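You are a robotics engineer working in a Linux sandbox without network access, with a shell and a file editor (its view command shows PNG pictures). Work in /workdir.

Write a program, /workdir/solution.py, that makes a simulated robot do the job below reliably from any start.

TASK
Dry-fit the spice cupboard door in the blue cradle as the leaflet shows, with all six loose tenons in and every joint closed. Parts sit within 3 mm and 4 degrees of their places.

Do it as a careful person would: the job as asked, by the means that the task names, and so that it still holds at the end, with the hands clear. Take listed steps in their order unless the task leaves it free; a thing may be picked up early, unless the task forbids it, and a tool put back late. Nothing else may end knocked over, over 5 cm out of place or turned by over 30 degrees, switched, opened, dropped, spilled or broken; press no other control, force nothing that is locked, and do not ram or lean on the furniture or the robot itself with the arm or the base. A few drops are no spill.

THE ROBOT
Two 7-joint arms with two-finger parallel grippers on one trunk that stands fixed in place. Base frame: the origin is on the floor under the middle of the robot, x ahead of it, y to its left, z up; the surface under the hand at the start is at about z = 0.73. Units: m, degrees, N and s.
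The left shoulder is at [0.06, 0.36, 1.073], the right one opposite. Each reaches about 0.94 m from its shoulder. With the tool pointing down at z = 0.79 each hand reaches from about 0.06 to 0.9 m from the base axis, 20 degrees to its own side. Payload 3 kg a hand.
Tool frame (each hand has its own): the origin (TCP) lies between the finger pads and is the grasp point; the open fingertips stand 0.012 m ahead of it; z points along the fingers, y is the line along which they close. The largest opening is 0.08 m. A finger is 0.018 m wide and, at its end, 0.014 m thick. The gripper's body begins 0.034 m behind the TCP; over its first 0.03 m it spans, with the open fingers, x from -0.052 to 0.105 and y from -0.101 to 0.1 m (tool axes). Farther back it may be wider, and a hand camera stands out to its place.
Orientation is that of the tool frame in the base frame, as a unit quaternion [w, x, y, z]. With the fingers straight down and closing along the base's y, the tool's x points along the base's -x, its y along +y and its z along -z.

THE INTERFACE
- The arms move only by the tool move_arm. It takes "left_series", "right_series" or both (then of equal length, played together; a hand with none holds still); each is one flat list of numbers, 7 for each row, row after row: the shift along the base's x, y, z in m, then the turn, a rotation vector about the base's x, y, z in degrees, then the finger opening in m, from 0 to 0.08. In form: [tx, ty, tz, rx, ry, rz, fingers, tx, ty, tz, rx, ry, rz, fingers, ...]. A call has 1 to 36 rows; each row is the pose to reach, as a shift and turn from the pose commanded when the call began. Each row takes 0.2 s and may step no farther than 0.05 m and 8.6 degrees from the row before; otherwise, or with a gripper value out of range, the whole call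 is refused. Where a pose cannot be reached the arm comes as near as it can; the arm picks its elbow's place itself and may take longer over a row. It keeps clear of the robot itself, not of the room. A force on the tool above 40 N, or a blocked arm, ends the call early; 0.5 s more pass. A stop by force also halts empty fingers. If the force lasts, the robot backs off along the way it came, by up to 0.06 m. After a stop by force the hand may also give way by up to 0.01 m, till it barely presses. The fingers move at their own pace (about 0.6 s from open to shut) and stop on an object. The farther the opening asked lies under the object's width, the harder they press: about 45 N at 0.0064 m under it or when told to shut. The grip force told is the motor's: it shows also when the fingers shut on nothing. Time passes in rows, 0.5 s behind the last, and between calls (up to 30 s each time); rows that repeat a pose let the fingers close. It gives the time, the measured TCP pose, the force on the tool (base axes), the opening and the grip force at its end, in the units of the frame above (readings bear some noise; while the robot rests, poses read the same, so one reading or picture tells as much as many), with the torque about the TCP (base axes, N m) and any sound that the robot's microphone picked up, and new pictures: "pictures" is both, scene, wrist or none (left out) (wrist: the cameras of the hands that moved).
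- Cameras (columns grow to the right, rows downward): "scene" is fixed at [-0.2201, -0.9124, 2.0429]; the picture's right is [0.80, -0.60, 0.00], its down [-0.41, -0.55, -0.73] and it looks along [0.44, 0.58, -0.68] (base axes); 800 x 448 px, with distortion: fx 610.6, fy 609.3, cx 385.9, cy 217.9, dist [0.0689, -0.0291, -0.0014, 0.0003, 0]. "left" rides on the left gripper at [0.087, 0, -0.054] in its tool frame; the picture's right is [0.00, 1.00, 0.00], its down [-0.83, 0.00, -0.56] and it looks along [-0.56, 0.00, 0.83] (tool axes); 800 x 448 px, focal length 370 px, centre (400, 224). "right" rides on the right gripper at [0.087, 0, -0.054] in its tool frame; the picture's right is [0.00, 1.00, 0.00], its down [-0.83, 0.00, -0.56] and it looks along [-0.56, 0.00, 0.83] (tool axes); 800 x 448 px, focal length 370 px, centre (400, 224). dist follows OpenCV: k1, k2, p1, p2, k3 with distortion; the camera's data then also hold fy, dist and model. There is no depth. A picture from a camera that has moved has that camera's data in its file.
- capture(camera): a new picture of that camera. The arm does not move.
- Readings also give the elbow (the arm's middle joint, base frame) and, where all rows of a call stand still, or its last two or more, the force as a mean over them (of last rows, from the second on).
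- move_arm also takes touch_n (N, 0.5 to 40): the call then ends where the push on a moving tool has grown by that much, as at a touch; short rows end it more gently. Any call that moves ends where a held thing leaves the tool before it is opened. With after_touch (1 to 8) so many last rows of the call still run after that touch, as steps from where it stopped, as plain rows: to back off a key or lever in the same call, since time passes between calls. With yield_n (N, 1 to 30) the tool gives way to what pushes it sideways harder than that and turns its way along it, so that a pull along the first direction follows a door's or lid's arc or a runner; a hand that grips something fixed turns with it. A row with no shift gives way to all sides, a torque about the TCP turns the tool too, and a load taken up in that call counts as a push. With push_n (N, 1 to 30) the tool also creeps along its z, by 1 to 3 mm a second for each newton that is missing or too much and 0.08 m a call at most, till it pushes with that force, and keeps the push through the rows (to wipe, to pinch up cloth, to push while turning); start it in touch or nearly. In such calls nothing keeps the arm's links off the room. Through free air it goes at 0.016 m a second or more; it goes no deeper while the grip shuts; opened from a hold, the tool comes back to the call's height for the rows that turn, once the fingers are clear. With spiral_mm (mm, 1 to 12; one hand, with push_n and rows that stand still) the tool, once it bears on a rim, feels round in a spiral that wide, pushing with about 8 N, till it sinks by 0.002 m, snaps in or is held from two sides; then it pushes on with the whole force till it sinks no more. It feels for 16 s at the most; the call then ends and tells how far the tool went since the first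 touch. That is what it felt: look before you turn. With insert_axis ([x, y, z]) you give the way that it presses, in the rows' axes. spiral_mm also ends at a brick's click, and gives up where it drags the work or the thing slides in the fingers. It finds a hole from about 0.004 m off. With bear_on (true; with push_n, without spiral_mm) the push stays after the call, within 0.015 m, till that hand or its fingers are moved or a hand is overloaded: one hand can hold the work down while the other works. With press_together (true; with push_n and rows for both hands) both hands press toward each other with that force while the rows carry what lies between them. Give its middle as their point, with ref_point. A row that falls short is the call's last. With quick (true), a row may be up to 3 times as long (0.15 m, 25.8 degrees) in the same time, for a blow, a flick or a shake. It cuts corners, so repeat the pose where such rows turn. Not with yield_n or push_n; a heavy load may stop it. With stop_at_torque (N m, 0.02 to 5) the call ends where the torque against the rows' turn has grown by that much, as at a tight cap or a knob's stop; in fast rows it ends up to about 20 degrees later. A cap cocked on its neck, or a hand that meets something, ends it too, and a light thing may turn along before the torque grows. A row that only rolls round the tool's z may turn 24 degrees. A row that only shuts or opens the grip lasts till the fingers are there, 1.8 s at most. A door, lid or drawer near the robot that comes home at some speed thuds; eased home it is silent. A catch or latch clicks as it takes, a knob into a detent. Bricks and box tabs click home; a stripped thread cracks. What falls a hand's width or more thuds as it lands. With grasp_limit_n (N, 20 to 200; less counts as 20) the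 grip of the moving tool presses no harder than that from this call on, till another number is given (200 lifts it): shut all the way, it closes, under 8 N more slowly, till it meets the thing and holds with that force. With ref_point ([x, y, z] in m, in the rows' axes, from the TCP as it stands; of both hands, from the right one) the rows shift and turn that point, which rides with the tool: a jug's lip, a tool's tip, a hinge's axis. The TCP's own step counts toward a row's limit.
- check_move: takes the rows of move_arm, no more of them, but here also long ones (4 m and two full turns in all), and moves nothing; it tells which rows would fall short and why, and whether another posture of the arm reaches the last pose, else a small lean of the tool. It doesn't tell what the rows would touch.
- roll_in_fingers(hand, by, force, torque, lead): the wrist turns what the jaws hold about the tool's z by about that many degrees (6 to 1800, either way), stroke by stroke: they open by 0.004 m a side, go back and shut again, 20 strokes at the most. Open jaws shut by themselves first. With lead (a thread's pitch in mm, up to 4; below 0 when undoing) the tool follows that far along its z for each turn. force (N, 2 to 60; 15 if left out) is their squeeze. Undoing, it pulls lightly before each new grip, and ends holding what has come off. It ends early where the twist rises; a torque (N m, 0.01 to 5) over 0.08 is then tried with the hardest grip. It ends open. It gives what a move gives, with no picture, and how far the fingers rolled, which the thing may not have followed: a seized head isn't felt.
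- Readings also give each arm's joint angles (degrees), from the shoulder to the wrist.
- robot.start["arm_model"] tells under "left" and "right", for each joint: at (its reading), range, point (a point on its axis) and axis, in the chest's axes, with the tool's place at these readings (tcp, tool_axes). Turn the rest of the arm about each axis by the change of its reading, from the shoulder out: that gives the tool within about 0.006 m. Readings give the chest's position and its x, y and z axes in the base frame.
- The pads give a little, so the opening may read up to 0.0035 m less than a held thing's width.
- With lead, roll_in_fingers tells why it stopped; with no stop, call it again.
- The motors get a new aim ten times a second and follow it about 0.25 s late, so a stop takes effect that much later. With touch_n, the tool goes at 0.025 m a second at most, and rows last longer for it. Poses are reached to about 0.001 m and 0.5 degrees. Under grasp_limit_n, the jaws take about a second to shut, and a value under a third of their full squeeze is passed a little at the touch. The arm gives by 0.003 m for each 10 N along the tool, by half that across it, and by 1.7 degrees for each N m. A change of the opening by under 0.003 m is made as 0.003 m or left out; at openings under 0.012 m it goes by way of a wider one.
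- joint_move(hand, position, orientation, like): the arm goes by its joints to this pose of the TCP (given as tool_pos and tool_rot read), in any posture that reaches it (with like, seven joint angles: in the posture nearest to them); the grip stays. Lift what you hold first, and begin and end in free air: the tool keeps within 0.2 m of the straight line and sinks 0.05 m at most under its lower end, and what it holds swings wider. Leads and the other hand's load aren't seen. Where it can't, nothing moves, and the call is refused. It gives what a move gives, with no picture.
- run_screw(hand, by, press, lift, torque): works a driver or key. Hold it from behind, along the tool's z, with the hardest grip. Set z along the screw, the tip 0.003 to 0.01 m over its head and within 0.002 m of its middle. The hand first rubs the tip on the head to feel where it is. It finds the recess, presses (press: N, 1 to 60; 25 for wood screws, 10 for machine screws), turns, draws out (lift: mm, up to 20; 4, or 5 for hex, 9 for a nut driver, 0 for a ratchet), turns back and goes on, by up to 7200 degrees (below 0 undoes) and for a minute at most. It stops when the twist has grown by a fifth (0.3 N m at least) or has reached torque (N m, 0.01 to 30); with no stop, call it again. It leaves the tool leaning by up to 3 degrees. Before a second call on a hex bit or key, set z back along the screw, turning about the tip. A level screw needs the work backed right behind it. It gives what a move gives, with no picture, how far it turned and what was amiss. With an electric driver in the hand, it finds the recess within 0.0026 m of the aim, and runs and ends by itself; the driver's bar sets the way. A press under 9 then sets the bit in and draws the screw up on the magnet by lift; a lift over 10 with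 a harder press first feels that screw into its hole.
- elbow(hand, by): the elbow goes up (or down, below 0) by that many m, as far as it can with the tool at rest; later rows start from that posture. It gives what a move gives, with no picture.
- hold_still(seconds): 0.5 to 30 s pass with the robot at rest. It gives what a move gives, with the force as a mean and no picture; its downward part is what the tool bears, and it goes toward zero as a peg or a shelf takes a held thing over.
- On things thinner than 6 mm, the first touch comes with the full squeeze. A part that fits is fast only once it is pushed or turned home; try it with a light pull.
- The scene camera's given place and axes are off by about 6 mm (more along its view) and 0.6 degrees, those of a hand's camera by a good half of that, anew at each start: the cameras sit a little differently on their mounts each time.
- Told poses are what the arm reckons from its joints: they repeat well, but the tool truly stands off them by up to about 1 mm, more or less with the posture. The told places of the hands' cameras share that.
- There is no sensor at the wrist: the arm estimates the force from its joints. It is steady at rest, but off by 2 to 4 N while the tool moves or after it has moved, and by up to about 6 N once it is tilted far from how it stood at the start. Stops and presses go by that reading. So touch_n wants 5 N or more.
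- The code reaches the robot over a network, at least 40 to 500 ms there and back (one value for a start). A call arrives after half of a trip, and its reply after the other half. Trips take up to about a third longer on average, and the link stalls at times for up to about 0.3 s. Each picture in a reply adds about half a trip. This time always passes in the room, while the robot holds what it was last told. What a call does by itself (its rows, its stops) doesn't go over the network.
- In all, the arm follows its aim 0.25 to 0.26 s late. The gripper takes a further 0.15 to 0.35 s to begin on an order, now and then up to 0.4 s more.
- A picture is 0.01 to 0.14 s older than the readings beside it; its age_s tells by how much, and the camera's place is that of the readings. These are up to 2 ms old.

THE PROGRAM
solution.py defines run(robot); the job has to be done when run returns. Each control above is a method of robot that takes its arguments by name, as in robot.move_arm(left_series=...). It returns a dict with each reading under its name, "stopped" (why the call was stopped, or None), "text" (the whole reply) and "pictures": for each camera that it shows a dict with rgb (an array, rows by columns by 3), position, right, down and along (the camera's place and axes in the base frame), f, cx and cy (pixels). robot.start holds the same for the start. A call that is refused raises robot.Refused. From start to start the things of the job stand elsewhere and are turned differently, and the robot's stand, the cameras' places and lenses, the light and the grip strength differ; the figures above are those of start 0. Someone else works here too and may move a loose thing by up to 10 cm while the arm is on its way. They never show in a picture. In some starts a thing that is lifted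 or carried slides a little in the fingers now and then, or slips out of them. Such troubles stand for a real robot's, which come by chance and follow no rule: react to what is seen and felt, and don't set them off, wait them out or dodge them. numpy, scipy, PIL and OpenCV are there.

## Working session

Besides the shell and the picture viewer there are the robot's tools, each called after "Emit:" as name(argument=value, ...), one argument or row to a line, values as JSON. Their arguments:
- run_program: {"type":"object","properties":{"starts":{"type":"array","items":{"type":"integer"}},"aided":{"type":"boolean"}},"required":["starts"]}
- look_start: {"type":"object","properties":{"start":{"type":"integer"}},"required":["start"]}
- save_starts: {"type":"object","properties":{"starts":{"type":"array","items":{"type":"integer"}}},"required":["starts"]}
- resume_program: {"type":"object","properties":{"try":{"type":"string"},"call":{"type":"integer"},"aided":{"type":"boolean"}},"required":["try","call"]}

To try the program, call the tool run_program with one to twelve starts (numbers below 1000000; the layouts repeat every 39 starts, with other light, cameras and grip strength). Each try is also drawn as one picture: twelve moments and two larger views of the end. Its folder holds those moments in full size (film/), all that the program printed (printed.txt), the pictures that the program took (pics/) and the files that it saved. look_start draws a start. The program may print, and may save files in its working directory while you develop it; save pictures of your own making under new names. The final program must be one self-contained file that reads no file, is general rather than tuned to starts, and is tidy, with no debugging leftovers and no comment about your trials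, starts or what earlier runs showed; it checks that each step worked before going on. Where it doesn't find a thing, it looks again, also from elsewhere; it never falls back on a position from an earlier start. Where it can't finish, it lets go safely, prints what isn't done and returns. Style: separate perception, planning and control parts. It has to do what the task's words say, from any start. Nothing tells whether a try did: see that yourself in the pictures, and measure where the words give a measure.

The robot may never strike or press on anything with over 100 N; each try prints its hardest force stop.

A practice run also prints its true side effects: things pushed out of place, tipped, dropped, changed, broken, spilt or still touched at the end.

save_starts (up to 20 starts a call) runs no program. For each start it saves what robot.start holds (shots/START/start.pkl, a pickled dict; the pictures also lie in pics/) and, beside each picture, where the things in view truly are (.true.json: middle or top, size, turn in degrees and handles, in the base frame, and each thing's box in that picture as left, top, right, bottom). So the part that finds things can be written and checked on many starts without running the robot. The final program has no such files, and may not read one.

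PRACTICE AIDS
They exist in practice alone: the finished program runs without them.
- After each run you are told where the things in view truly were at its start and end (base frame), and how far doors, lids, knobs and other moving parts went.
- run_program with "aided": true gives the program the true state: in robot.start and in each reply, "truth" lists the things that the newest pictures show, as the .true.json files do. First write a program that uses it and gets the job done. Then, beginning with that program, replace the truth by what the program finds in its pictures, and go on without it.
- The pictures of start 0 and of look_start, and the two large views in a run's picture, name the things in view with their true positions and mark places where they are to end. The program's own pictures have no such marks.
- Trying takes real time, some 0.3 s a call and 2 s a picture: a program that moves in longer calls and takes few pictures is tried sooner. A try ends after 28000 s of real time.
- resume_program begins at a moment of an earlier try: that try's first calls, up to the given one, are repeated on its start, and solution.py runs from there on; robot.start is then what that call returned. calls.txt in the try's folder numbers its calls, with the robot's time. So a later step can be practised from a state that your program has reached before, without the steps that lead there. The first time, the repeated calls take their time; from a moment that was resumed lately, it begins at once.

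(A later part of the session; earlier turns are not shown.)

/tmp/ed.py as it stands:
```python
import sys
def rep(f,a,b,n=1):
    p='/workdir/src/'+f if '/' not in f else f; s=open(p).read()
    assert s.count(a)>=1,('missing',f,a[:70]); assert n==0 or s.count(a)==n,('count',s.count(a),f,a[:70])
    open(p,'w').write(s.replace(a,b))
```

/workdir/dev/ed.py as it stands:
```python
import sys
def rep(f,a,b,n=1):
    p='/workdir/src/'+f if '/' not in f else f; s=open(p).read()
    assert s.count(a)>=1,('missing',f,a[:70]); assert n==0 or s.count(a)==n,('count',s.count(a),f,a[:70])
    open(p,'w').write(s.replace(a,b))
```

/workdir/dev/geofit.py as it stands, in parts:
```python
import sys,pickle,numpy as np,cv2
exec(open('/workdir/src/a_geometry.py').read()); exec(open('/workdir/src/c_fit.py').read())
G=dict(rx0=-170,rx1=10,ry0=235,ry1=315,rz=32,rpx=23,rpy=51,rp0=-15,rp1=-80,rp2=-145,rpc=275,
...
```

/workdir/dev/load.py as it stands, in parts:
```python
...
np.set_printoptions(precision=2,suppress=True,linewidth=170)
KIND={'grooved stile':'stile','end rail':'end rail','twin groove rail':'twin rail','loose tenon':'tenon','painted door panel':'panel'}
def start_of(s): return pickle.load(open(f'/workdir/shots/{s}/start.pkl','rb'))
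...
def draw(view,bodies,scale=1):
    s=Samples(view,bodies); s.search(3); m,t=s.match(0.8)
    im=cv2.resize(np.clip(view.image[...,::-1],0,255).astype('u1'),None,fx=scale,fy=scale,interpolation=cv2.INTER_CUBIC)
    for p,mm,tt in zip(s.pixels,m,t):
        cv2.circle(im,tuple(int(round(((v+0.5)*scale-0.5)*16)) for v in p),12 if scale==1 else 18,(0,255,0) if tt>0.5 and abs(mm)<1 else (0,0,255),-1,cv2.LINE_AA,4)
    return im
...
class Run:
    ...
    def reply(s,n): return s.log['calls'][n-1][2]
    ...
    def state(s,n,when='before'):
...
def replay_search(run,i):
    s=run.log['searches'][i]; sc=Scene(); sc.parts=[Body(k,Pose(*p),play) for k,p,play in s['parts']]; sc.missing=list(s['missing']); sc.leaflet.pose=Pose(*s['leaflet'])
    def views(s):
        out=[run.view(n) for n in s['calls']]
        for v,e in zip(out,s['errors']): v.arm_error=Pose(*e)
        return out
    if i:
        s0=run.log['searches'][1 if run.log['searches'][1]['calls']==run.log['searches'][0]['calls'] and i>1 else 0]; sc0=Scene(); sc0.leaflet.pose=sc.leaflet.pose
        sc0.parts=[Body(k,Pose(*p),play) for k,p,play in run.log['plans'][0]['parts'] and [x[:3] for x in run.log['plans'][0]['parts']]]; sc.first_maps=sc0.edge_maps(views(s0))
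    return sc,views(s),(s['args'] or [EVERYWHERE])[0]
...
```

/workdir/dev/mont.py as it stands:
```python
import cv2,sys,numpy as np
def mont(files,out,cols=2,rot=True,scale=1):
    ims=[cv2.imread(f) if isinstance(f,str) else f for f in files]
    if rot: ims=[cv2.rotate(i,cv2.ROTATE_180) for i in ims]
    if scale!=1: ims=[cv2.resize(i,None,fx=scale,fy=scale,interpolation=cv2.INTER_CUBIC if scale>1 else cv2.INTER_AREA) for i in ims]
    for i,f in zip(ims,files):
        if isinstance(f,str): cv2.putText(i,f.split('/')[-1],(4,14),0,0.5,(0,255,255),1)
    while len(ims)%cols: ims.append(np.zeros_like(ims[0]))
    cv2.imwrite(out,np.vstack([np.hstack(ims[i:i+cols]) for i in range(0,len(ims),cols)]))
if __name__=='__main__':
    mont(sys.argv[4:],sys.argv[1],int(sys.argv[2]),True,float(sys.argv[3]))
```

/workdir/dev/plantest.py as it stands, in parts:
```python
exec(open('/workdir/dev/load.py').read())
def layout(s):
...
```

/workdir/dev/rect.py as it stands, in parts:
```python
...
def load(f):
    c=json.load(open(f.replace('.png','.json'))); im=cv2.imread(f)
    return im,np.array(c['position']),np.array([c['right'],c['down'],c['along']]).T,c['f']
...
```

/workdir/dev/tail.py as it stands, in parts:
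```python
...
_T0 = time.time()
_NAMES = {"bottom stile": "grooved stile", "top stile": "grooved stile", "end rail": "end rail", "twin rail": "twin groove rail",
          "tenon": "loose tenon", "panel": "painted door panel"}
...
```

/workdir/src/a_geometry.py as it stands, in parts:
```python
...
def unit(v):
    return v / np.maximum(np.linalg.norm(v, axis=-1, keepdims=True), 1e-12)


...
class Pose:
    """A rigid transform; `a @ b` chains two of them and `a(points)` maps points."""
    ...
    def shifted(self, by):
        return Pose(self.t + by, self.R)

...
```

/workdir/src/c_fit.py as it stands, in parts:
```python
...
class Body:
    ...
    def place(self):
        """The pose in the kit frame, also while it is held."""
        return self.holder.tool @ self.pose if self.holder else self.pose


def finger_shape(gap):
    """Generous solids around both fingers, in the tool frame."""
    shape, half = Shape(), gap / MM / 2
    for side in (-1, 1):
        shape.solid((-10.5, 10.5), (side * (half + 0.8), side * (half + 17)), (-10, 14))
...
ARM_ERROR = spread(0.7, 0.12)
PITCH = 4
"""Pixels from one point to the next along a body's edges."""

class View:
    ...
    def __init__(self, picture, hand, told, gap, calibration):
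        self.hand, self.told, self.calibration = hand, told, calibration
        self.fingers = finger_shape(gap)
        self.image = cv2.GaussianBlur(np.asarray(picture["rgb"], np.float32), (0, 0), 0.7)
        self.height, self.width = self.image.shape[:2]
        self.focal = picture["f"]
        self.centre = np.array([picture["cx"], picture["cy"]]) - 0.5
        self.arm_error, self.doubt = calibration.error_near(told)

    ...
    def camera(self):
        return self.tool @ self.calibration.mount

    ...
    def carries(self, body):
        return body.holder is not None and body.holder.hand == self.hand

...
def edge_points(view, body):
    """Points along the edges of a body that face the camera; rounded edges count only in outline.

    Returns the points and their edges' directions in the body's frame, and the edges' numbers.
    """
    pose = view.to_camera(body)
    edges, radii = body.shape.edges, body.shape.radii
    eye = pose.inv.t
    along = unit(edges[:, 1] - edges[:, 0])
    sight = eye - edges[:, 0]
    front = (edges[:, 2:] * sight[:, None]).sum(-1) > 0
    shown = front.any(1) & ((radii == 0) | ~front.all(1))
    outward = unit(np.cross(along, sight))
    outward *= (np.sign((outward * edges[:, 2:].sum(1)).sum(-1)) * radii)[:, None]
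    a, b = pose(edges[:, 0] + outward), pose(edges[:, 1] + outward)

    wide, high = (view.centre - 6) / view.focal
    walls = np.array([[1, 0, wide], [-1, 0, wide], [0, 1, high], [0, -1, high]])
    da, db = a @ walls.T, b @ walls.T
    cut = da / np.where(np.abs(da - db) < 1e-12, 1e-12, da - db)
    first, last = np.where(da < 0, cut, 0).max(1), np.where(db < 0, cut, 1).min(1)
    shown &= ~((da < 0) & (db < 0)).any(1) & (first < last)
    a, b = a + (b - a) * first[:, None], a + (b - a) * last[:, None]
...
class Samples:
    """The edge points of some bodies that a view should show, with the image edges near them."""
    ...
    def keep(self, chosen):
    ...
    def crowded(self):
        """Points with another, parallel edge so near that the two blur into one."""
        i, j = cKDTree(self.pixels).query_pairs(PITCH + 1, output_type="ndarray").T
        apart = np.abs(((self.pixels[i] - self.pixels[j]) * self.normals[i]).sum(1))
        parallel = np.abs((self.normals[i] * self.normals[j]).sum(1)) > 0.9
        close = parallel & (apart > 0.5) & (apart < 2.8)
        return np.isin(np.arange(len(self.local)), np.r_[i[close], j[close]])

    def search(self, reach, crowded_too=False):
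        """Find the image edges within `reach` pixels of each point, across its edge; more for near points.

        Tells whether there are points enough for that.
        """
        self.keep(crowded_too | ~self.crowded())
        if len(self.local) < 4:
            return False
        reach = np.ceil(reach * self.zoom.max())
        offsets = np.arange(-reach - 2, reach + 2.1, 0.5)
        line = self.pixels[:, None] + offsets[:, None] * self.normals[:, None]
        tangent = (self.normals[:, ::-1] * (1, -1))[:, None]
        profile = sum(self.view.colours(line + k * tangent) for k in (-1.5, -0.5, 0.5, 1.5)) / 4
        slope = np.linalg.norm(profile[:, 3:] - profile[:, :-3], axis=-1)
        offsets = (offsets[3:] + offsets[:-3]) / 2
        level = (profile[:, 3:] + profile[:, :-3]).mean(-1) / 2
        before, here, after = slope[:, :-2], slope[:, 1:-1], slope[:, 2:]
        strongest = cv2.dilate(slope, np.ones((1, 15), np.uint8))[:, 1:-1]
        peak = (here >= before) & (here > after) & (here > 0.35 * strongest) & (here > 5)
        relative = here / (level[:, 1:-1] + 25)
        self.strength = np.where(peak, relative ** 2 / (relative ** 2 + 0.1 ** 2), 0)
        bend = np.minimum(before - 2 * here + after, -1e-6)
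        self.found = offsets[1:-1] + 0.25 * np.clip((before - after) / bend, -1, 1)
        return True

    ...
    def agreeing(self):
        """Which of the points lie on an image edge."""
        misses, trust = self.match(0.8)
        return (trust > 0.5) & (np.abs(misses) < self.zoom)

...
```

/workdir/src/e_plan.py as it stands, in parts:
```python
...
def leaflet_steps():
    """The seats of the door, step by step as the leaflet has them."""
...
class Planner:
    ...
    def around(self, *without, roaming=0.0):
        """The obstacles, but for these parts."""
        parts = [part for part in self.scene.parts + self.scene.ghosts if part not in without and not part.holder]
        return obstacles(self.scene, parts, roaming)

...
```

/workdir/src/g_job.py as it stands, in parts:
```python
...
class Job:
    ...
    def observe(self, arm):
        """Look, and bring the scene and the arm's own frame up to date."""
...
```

View /workdir/v/a.png

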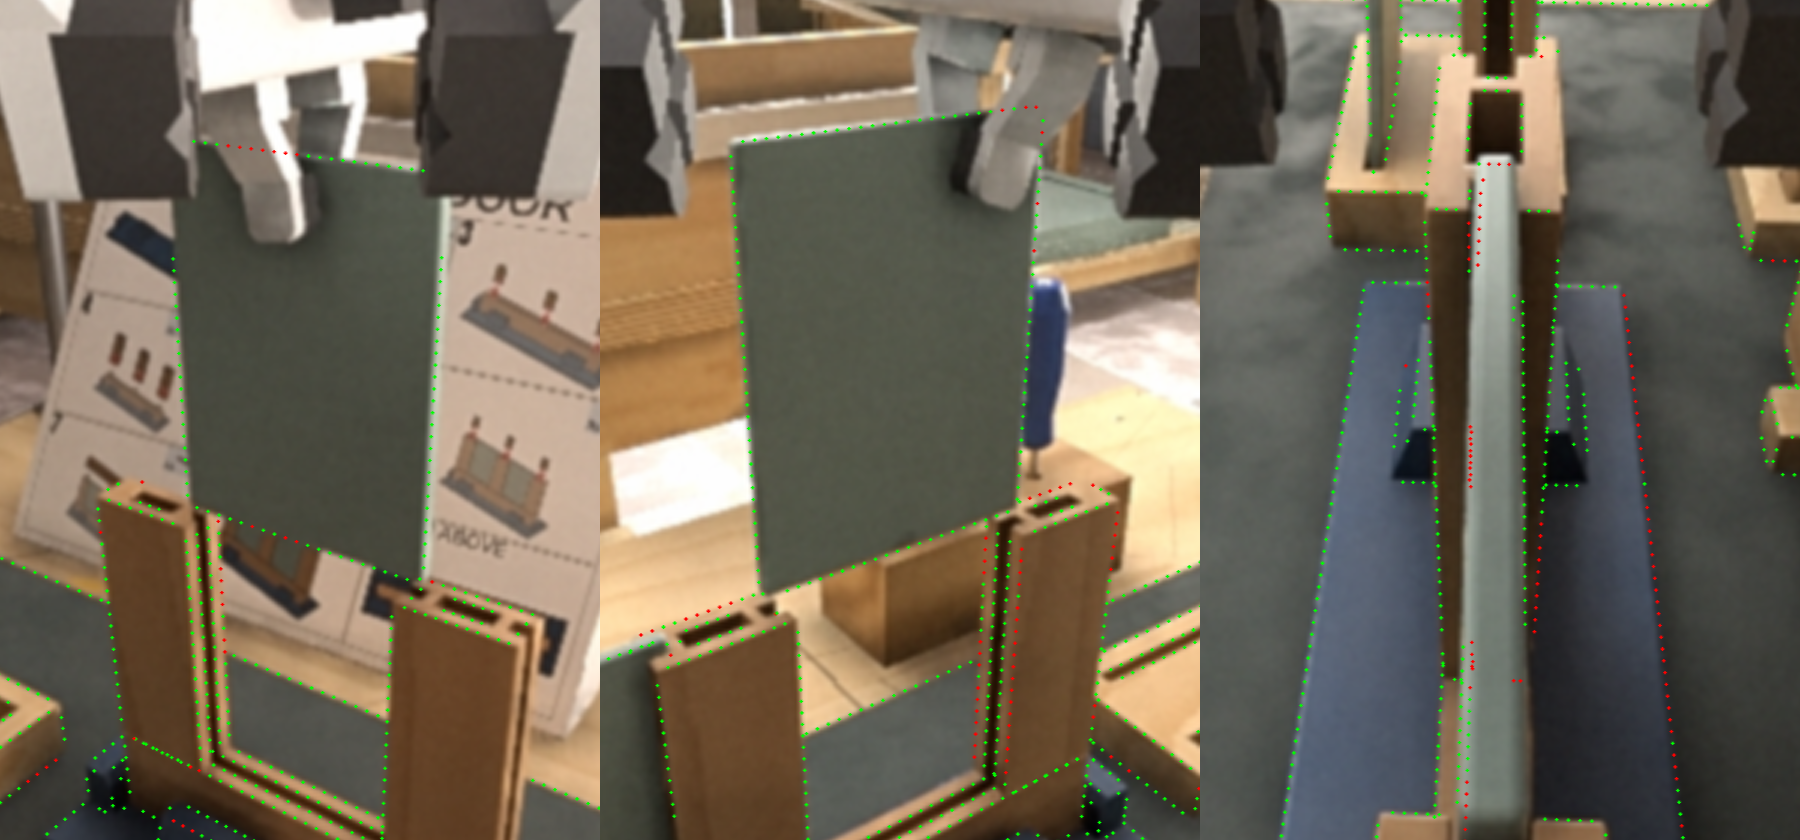

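```bash
cd /workdir; export OMP_NUM_THREADS=1 OPENBLAS_NUM_THREADS=1; cat > /tmp/e1.py <<'E'
exec(open('/workdir/dev/ed.py').read())
rep('c_fit.py','''    """Points along the edges of a body that face the camera; rounded edges count only in outline.
''','''    """Points along the edges of a body that face the camera; a tenon's rounded ones count only in outline.
''')
rep('c_fit.py','''    shown = front.any(1) & ((radii == 0) | ~front.all(1))
    outward = unit(np.cross(along, sight))
    outward *= (np.sign((outward * edges[:, 2:].sum(1)).sum(-1)) * radii)[:, None]
''','''    crease, ridge = front.all(1), edges[:, 2:].sum(1)
    shown = front.any(1) & ((radii == 0) | ~crease | (body.kind in CREASED))
    outward = unit(np.where(crease[:, None], ridge, np.cross(along, sight)))
    outward *= (np.sign((outward * ridge).sum(-1)) * radii)[:, None]
''')
rep('c_fit.py','''PITCH = 4
''','''CREASED = ["panel"]
PITCH = 4
''')
E
python3 /tmp/e1.py; cat > dev/paneltest.py <<'E'
exec(open('/workdir/dev/load.py').read())
import os
def truth(run,n,p):
    T=[t for t in run.reply(n).get('truth',[]) if t['name']=='painted door panel']
    if not T: return None
    d=min((p.place.t+run.origin-np.array(t['centre']) for t in T),key=np.linalg.norm)*1000
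    return d if np.linalg.norm(d)<15 else None
res={}
for name in sys.argv[1:]:
    run=Run(name)
    if run.origin is None: continue
    for n in sorted(run.looks):
        l=run.looks[n]
        if not any(f[4] and f[0]=='panel' for f in l['before']): continue
        for mode in ([],['panel']):
            CREASED[:]=mode
            v,sc,f=run.state(n,'before'); p=[p for p in f if p.kind=='panel'][0]
            if v.carries(p): break
            v.arm_error=Pose(*l['arm_error'])
            if p.holder: p.pose=p.as_put
            ev=sc.observe(v); d=truth(run,n,p)
            if d is None: break
            what='held' if p.holder else 'rack' if p.place.t[2]<0.1 else 'seat'
            res.setdefault((what,bool(mode)),[]).append(np.r_[d,ev[p].share,np.sign(p.place.t[1]-v.camera.t[1])*d[1]])
for k,r in sorted(res.items()):
    r=np.array(r); print(k,len(r),'mean',r.mean(0),'sd',r.std(0),'max',np.abs(r).max(0)[:3])
E
(python3 dev/paneltest.py 018_start160 018_start161 018_start173 018_start179 018_start185 018_start187 018_start194 018_start157 018_start163 018_start190 > /tmp/a.txt) & python3 dev/paneltest.py 014_start108 014_start109 014_start110 014_start111 014_start112 014_start113 014_start114 014_start115 014_start118 > /tmp/b.txt; wait; cat /tmp/a.txt /tmp/b.txt
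```

```text
('held', False) 52 mean [-0.3  -0.16  0.09  0.9   0.76] sd [0.41 1.01 0.58 0.04 0.68] max [1.06 2.92 1.32]
('held', True) 52 mean [-0.64 -0.18  0.83  0.92 -0.03] sd [0.45 0.6  1.58 0.07 0.62] max [1.76 1.7  9.49]
('rack', False) 21 mean [0.19 0.2  0.01 0.84 0.21] sd [0.9  0.63 0.13 0.19 0.62] max [1.91 1.25 0.56]
('rack', True) 21 mean [0.38 0.24 0.01 0.75 0.2 ] sd [0.92 0.6  0.1  0.18 0.62] max [3.09 1.27 0.42]
('seat', False) 30 mean [-0.08 -0.29  0.02  0.96 -0.22] sd [0.39 1.34 0.04 0.06 1.36] max [0.87 2.91 0.15]
('seat', True) 30 mean [-0.07 -0.41  0.01  0.88 -0.48] sd [0.48 0.83 0.03 0.15 0.79] max [1.19 2.24 0.13]
('held', False) 30 mean [-0.27  0.2   0.14  0.87  0.78] sd [0.37 1.02 0.47 0.06 0.7 ] max [1.14 3.01 1.12]
('held', True) 30 mean [-0.53 -0.21  1.01  0.9  -0.12] sd [0.34 0.42 0.42 0.1  0.46] max [1.3  1.13 1.78]
('rack', False) 16 mean [ 0.18  0.17 -0.01  0.81  0.35] sd [0.87 0.46 0.03 0.22 0.34] max [2.36 0.94 0.08]
('rack', True) 16 mean [ 0.54  0.29 -0.01  0.7   0.32] sd [1.05 0.61 0.03 0.23 0.6 ] max [3.74 1.59 0.06]
('seat', False) 16 mean [0.1  0.02 0.04 0.9  0.02] sd [0.32 1.39 0.05 0.13 1.39] max [0.63 2.93 0.12]
('seat', True) 16 mean [ 0.07 -0.13  0.01  0.84 -0.63] sd [0.27 1.07 0.03 0.15 0.87] max [0.62 2.03 0.1 ]
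```

```bash
cd /workdir; export OMP_NUM_THREADS=1 OPENBLAS_NUM_THREADS=1; sed -i "s/            res.setdefault/            if p.holder and mode and np.abs(d-(-0.3,0,0.9)).max()>1.3: print(name,n,d,ev[p].points,round(ev[p].share,2),p.as_put.step_to(p.pose)\/spread(1,1)); IMS.append(crop(v,sc,p,2,(200,260)))\n            res.setdefault/; s/^res={}/res={}; IMS=[]/" dev/paneltest.py; echo "if IMS: mont(IMS,'v/a.png',4)" >> dev/paneltest.py; python3 dev/paneltest.py 018_start160 018_start161 018_start173 018_start179 018_start185 018_start187 018_start194 018_start157 018_start163 018_start190 | grep start; grep -A30 "=== panel" runs/018*/log.txt | grep -c "push 126.5 -> 13"
```

```text
018_start161 241 [ 0.06  0.26 -1.84] 67 0.79 [ 1.36 -0.13 -3.01 -0.08  0.65 -0.05]
018_start173 255 [ 0.05  0.56 -0.61] 41 0.88 [-0.79 -0.02 -3.14 -0.06  0.88  0.  ]
018_start173 259 [-0.19  1.68  0.26] 41 0.9 [-0.17 -0.59 -2.65 -0.01  0.93 -0.47]
018_start173 263 [-1.76 -0.77  0.93] 41 0.9 [-2.06  0.52 -1.62  0.15  1.11 -0.04]
018_start179 287 [-0.87 -1.7   0.91] 48 0.98 [ 1.03  0.12  0.06 -0.18 -0.65  0.14]
018_start179 290 [-1.14 -1.42  1.17] 46 0.91 [1.64 0.17 0.38 0.02 0.24 0.11]
018_start190 245 [-0.19  0.57 -9.49] 72 0.81 [  3.02  -0.07 -11.01   0.06   0.43  -0.22]
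2
```

View /workdir/v/a.png

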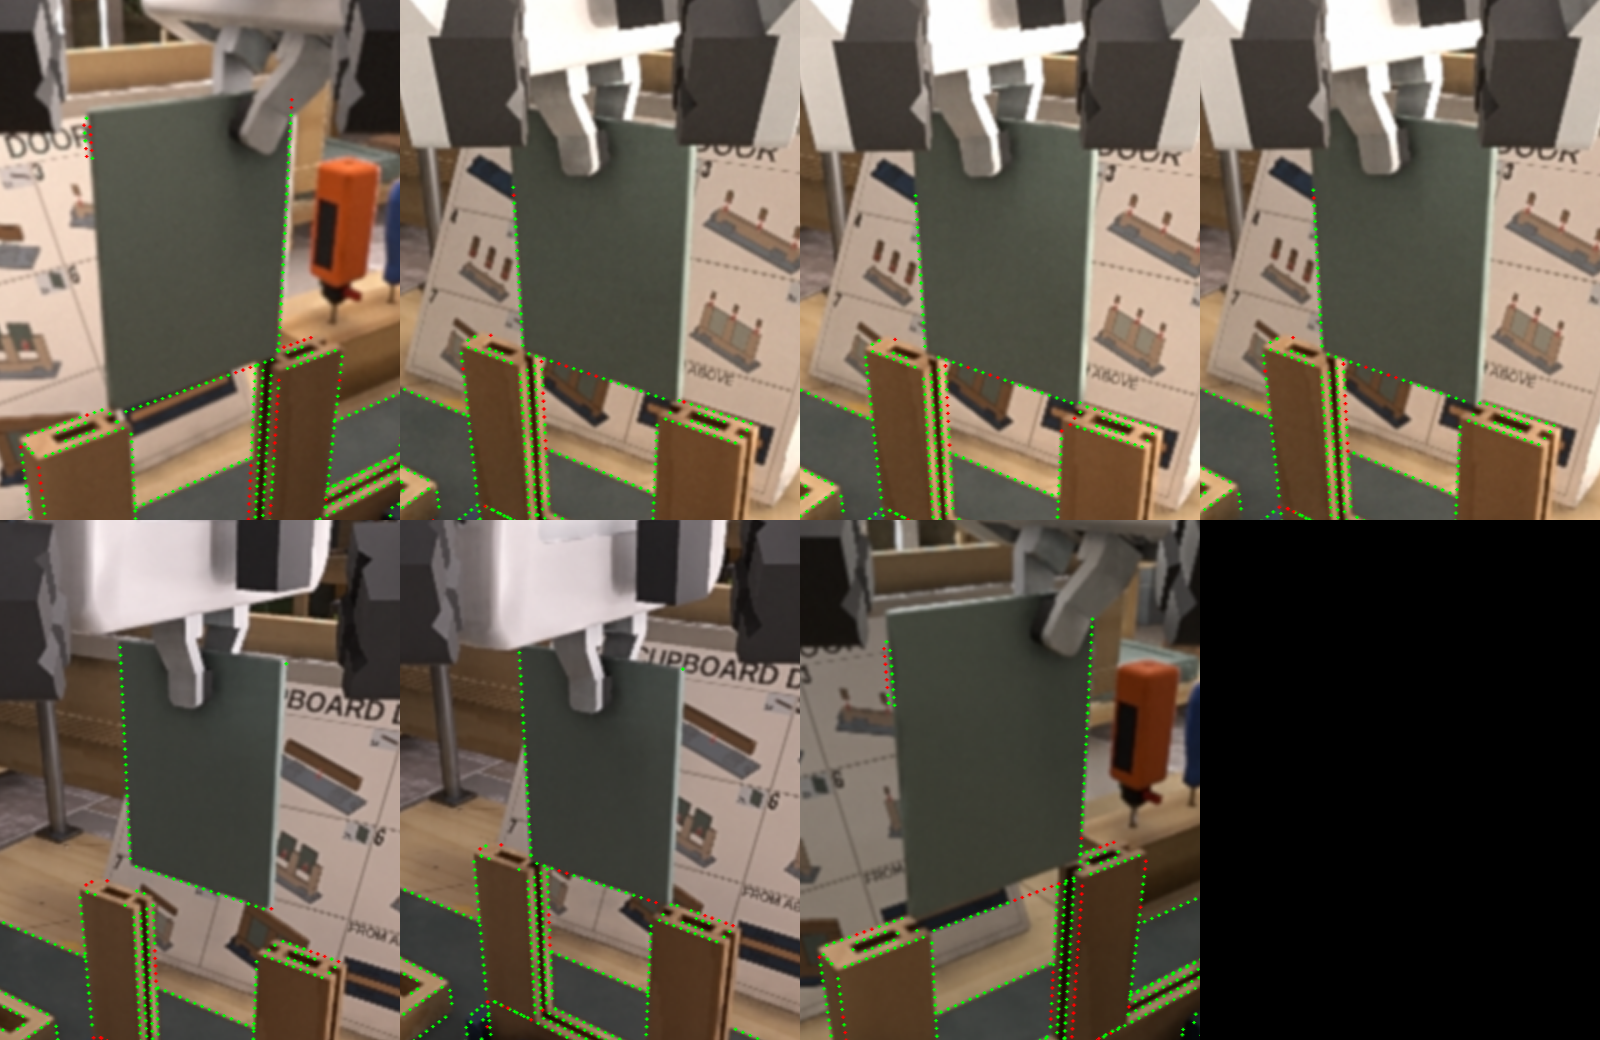

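```bash
cd /workdir; export OMP_NUM_THREADS=1 OPENBLAS_NUM_THREADS=1; cat > /tmp/e1.py <<'E'
exec(open('/workdir/dev/ed.py').read())
rep('c_fit.py','''(body.kind in CREASED))''','''body.is_creased)''')
rep('c_fit.py','''; a tenon's rounded ones count only in outline.''','''; rounded edges mostly count only in outline.''')
rep('c_fit.py','''        return self.holder.tool @ self.pose if self.holder else self.pose
''','''        return self.holder.tool @ self.pose if self.holder else self.pose

    @property
    def is_creased(self):
        """A raised panel's narrow sides catch the light, so their inner borders may show better than its outline."""
        return self.kind in CREASED and self.holder is not None
''')
rep('c_fit.py','''        self.keep(crowded_too | ~self.crowded())
''','''        self.keep(crowded_too | ~self.crowded() | np.array([body.is_creased for body in self.bodies])[self.owner])
''')
E
python3 /tmp/e1.py; sed -i "s/            if v.carries(p): break/            if v.carries(p) or not p.holder: break/" dev/paneltest.py
(python3 dev/paneltest.py 018_start160 018_start161 018_start173 018_start179 018_start185 018_start187 018_start194 018_start157 018_start163 018_start190 > /tmp/a.txt) & python3 dev/paneltest.py 014_start108 014_start109 014_start110 014_start111 014_start112 014_start113 014_start114 014_start115 014_start118 017_start123 017_start124 > /tmp/b.txt; wait; cat /tmp/a.txt /tmp/b.txt
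```

```text
('held', False) 52 mean [-0.3  -0.17  0.09  0.9   0.75] sd [0.41 1.   0.59 0.05 0.69] max [1.06 2.92 1.47]
('held', True) 52 mean [-0.48 -0.13  0.72  0.7   0.1 ] sd [0.39 0.56 0.44 0.06 0.57] max [1.21 1.28 1.58]
('held', False) 61 mean [-0.41  0.57  0.2   0.89  1.1 ] sd [0.46 1.3  0.51 0.05 0.9 ] max [1.44 3.72 1.32]
('held', True) 61 mean [-0.54 -0.03  0.74  0.7  -0.02] sd [0.44 0.5  0.4  0.06 0.5 ] max [1.45 1.02 1.69]
```

```bash
cd /workdir; export OMP_NUM_THREADS=1 OPENBLAS_NUM_THREADS=1; cat > /tmp/e1.py <<'E'
exec(open('/workdir/dev/ed.py').read())
rep('c_fit.py','''self.kind in CREASED and''','''self.kind == "panel" and''')
rep('c_fit.py','''CREASED = ["panel"]
''','')
E
python3 /tmp/e1.py; awk '/=== top stile/{f=1} f' runs/018_start190/log.txt | grep -vE "low:|bottom stile|rail |tenon" | sed -E 's/ +/ /g' | cut -c1-170 | head -24; cat > /tmp/t2.py <<'E'
exec(open('/workdir/dev/load.py').read())
run=Run('018_start190'); ims=[]
for i,s in enumerate(run.log['searches']):
    if s['missing']!=['top stile'] or s['calls'][-1] not in (621,) and i>2: continue
    sc,views,region=replay_search(run,i)
    top=leaflet_steps()[-1][0]
    for p in sc.search(views,region,[(top.kind,top.pose.shifted(Z*r)) for r in (0,.008,.016)]):
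        rows=[]
        for k,v in enumerate(views):
            sm=Samples(v,[p],sc.around(p))
            if sm.search(3): rows+=[(k,a,o) for a,o in zip(np.abs(sm.along).argmax(1),sm.agreeing())]
        rows=np.array(rows,float)
        print(s['calls'][-1],(p.pose.t*1000).round(),['%d/%.2f'%((rows[:,1]==a).sum(),rows[rows[:,1]==a,2].mean() if (rows[:,1]==a).any() else 0) for a in range(3)],['%d/%.2f'%((rows[:,0]==a).sum(),rows[rows[:,0]==a,2].mean() if (rows[:,0]==a).any() else 0) for a in range(len(views))],flush=True)
        ims=[draw(v,[p]) for v in views[:4]]
mont(ims,'v/a.png',2)
E
python3 /tmp/t2.py
```

```text
379 === top stile at [-120.3 -0.2 27. ] -> top stile [ 0. 0. 204.5] by right tool [ 90. -10. 0.1] grasp [0. 0. 9.9] open 42/20/20 cost 2.4 clock 798.9 real 1099
381 look r tcp[-120. -0.2 81.8] arm[-0.2 -0.1 0. ] kit 360/0.73
 top stile 217/1.00 at[-120.1 -0.2 27. ] moved[-0. -0.2 0.1 0. 0. 0. ] err[-0.1 -0.2 1. ] yaw-0 tilt0
383 look r tcp[-119.2 0.5 37.2] arm[-1.1 -0.9 0.4] kit 166/0.62
 top stile 221/1.00 at[-119.2 -0.2 26.8] moved[-0. -0.9 -0.3 -0. -0. 0.1] err[ 0.8 -0.2 0.8] yaw+0 tilt0
385 grip 0 gap 19.8 force 27.2
387 !! stopped in row 8 (right hand): the held thing left the tool; the commanded pose is now the measured one None ['heard: thud', 'stopped in row 8 (right hand): the he
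387 MISHAP the right arm was stopped: stopped in row 8 (right hand): the held thing left the tool; the commanded pose is now the measured one
387 NOTE recover top stile held [('r', array([-119., -2., 268.]), 0.0)] clock 814.6
388 grip 0 gap 0.0 force 21.7
389 grip 12 gap 12.2 force 0.1
403 search 6 views 9s [('top stile', [-120.0, -2.0, 27.0], 90, 0, ' err[ 0.3 -2. 0.9] yaw-0 tilt0')] missing []
403 === top stile at [-119.7 -2. 26.9] -> top stile [ 0. 0. 204.5] by right tool [ 90. -10. -0.] grasp [0. 0. 9.9] open 42/20/20 cost 3.6 clock 849.2 real 1154
405 look r tcp[-119.6 -2.2 81.8] arm[ 0. -0.3 0.2] kit 356/0.74
 top stile 217/1.00 at[-119.5 -2. 27. ] moved[-0. -0.2 0.1 0. 0. 0. ] err[-0.5 -0. 1. ] yaw+0 tilt0
407 look r tcp[-119.1 -2.1 36.9] arm[ 0.1 -0.6 0.2] kit 167/0.73
 top stile 223/1.00 at[-118.9 -2. 26.8] moved[ 0. -0.5 -0.2 -0. -0. 0. ] err[ 0.1 -0. 0.8] yaw+0 tilt0
409 grip 0 gap 19.8 force 27.0
412 look r tcp[ -0. 0.4 259.6] arm[ 0.8 -0.4 -1.5] kit 277/0.98
 HELD top stile 163/1.00 at[ -0.1 0.4 249.9] moved[-0. 0. -0.2 -0. 0.5 0.2] err[-0.1 -0.6 1.9] yaw-0 tilt0
414 look l tcp[-240.7 168.7 401.8] arm[-0.1 0.2 0.3] kit 779/0.85
 HELD top stile 220/0.78 at[ -0.4 3.9 248.8] moved[ 3.5 0.4 -1.3 -0.3 0.4 -0.5] err[-0.4 2.9 0.8] yaw-1 tilt0
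416 look r tcp[ -0.5 -1.7 239. ] arm[ 0.4 -0.4 -1.2] kit 349/0.99
 HELD top stile 226/1.00 at[ -0.5 -1.6 229.5] moved[ 0. -0.1 0. 0. 0.1 -0. ] err[-0.5 -0.6 1.5] yaw+0 tilt0
403 [-120.   -2.   27.] ['1111/0.99', '32/1.00', '31/0.84'] ['187/0.98', '252/0.99', '185/0.99', '116/1.00', '184/1.00', '250/0.98']
621 [  2.   0. 213.] ['64/0.70', '0/0.00', '0/0.00'] ['0/0.00', '0/0.00', '13/0.62', '28/0.54', '16/1.00', '0/0.00', '7/0.86']Traceback (most recent call last):
  File "/tmp/t2.py", line 14, in <module>
    ims=[draw(v,[p]) for v in views[:4]]
         ~~~~^^^^^^^
  File "<string>", line 16, in draw
  File "/workdir/src/c_fit.py", line 250, in match
    misses = self.found - moved[:, None]
             ^^^^^^^^^^
AttributeError: 'Samples' object has no attribute 'found'
```

View /workdir/v/a.png

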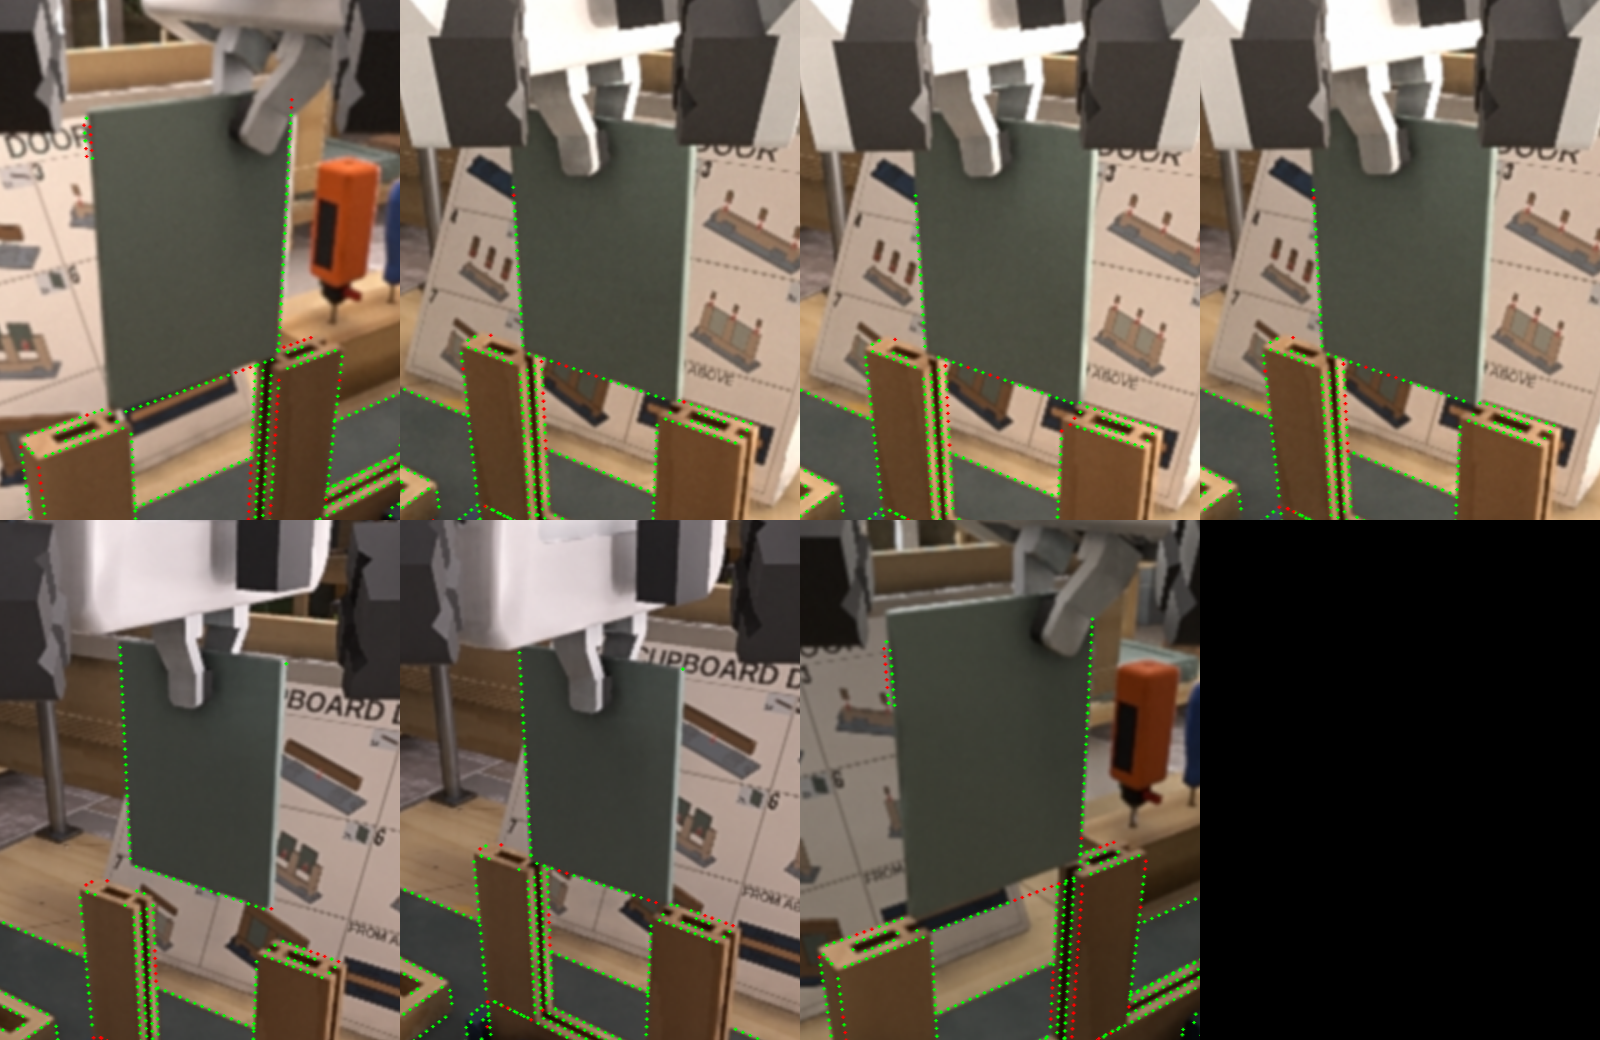

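```bash
cd /workdir; wc -l src/*.py; ls runs | tail -15; ls runs/018_start190; sed -n 1,200p dev/brief.sh
```

```text
   167 src/a_geometry.py
   128 src/b_kit.py
   370 src/c_fit.py
   266 src/d_find.py
   223 src/d_scene.py
   624 src/e_plan.py
   184 src/f_arm.py
   441 src/g_job.py
  2403 total
016_start119
016_start120
017_start121
017_start123
017_start124
018_start157
018_start160
018_start161
018_start163
018_start173
018_start179
018_start185
018_start187
018_start190
018_start194
calls.txt
film
film.png
log.pkl
log.txt
pics
printed.txt
solution.py
for d in /workdir/runs/$1*; do echo "## $d"; grep -E "${2:-MISHAP|truth new|search|end real|Traceback|NOTE}" $d/log.txt | sed -E 's/ +/ /g' | cut -c1-${3:-170}; done
```

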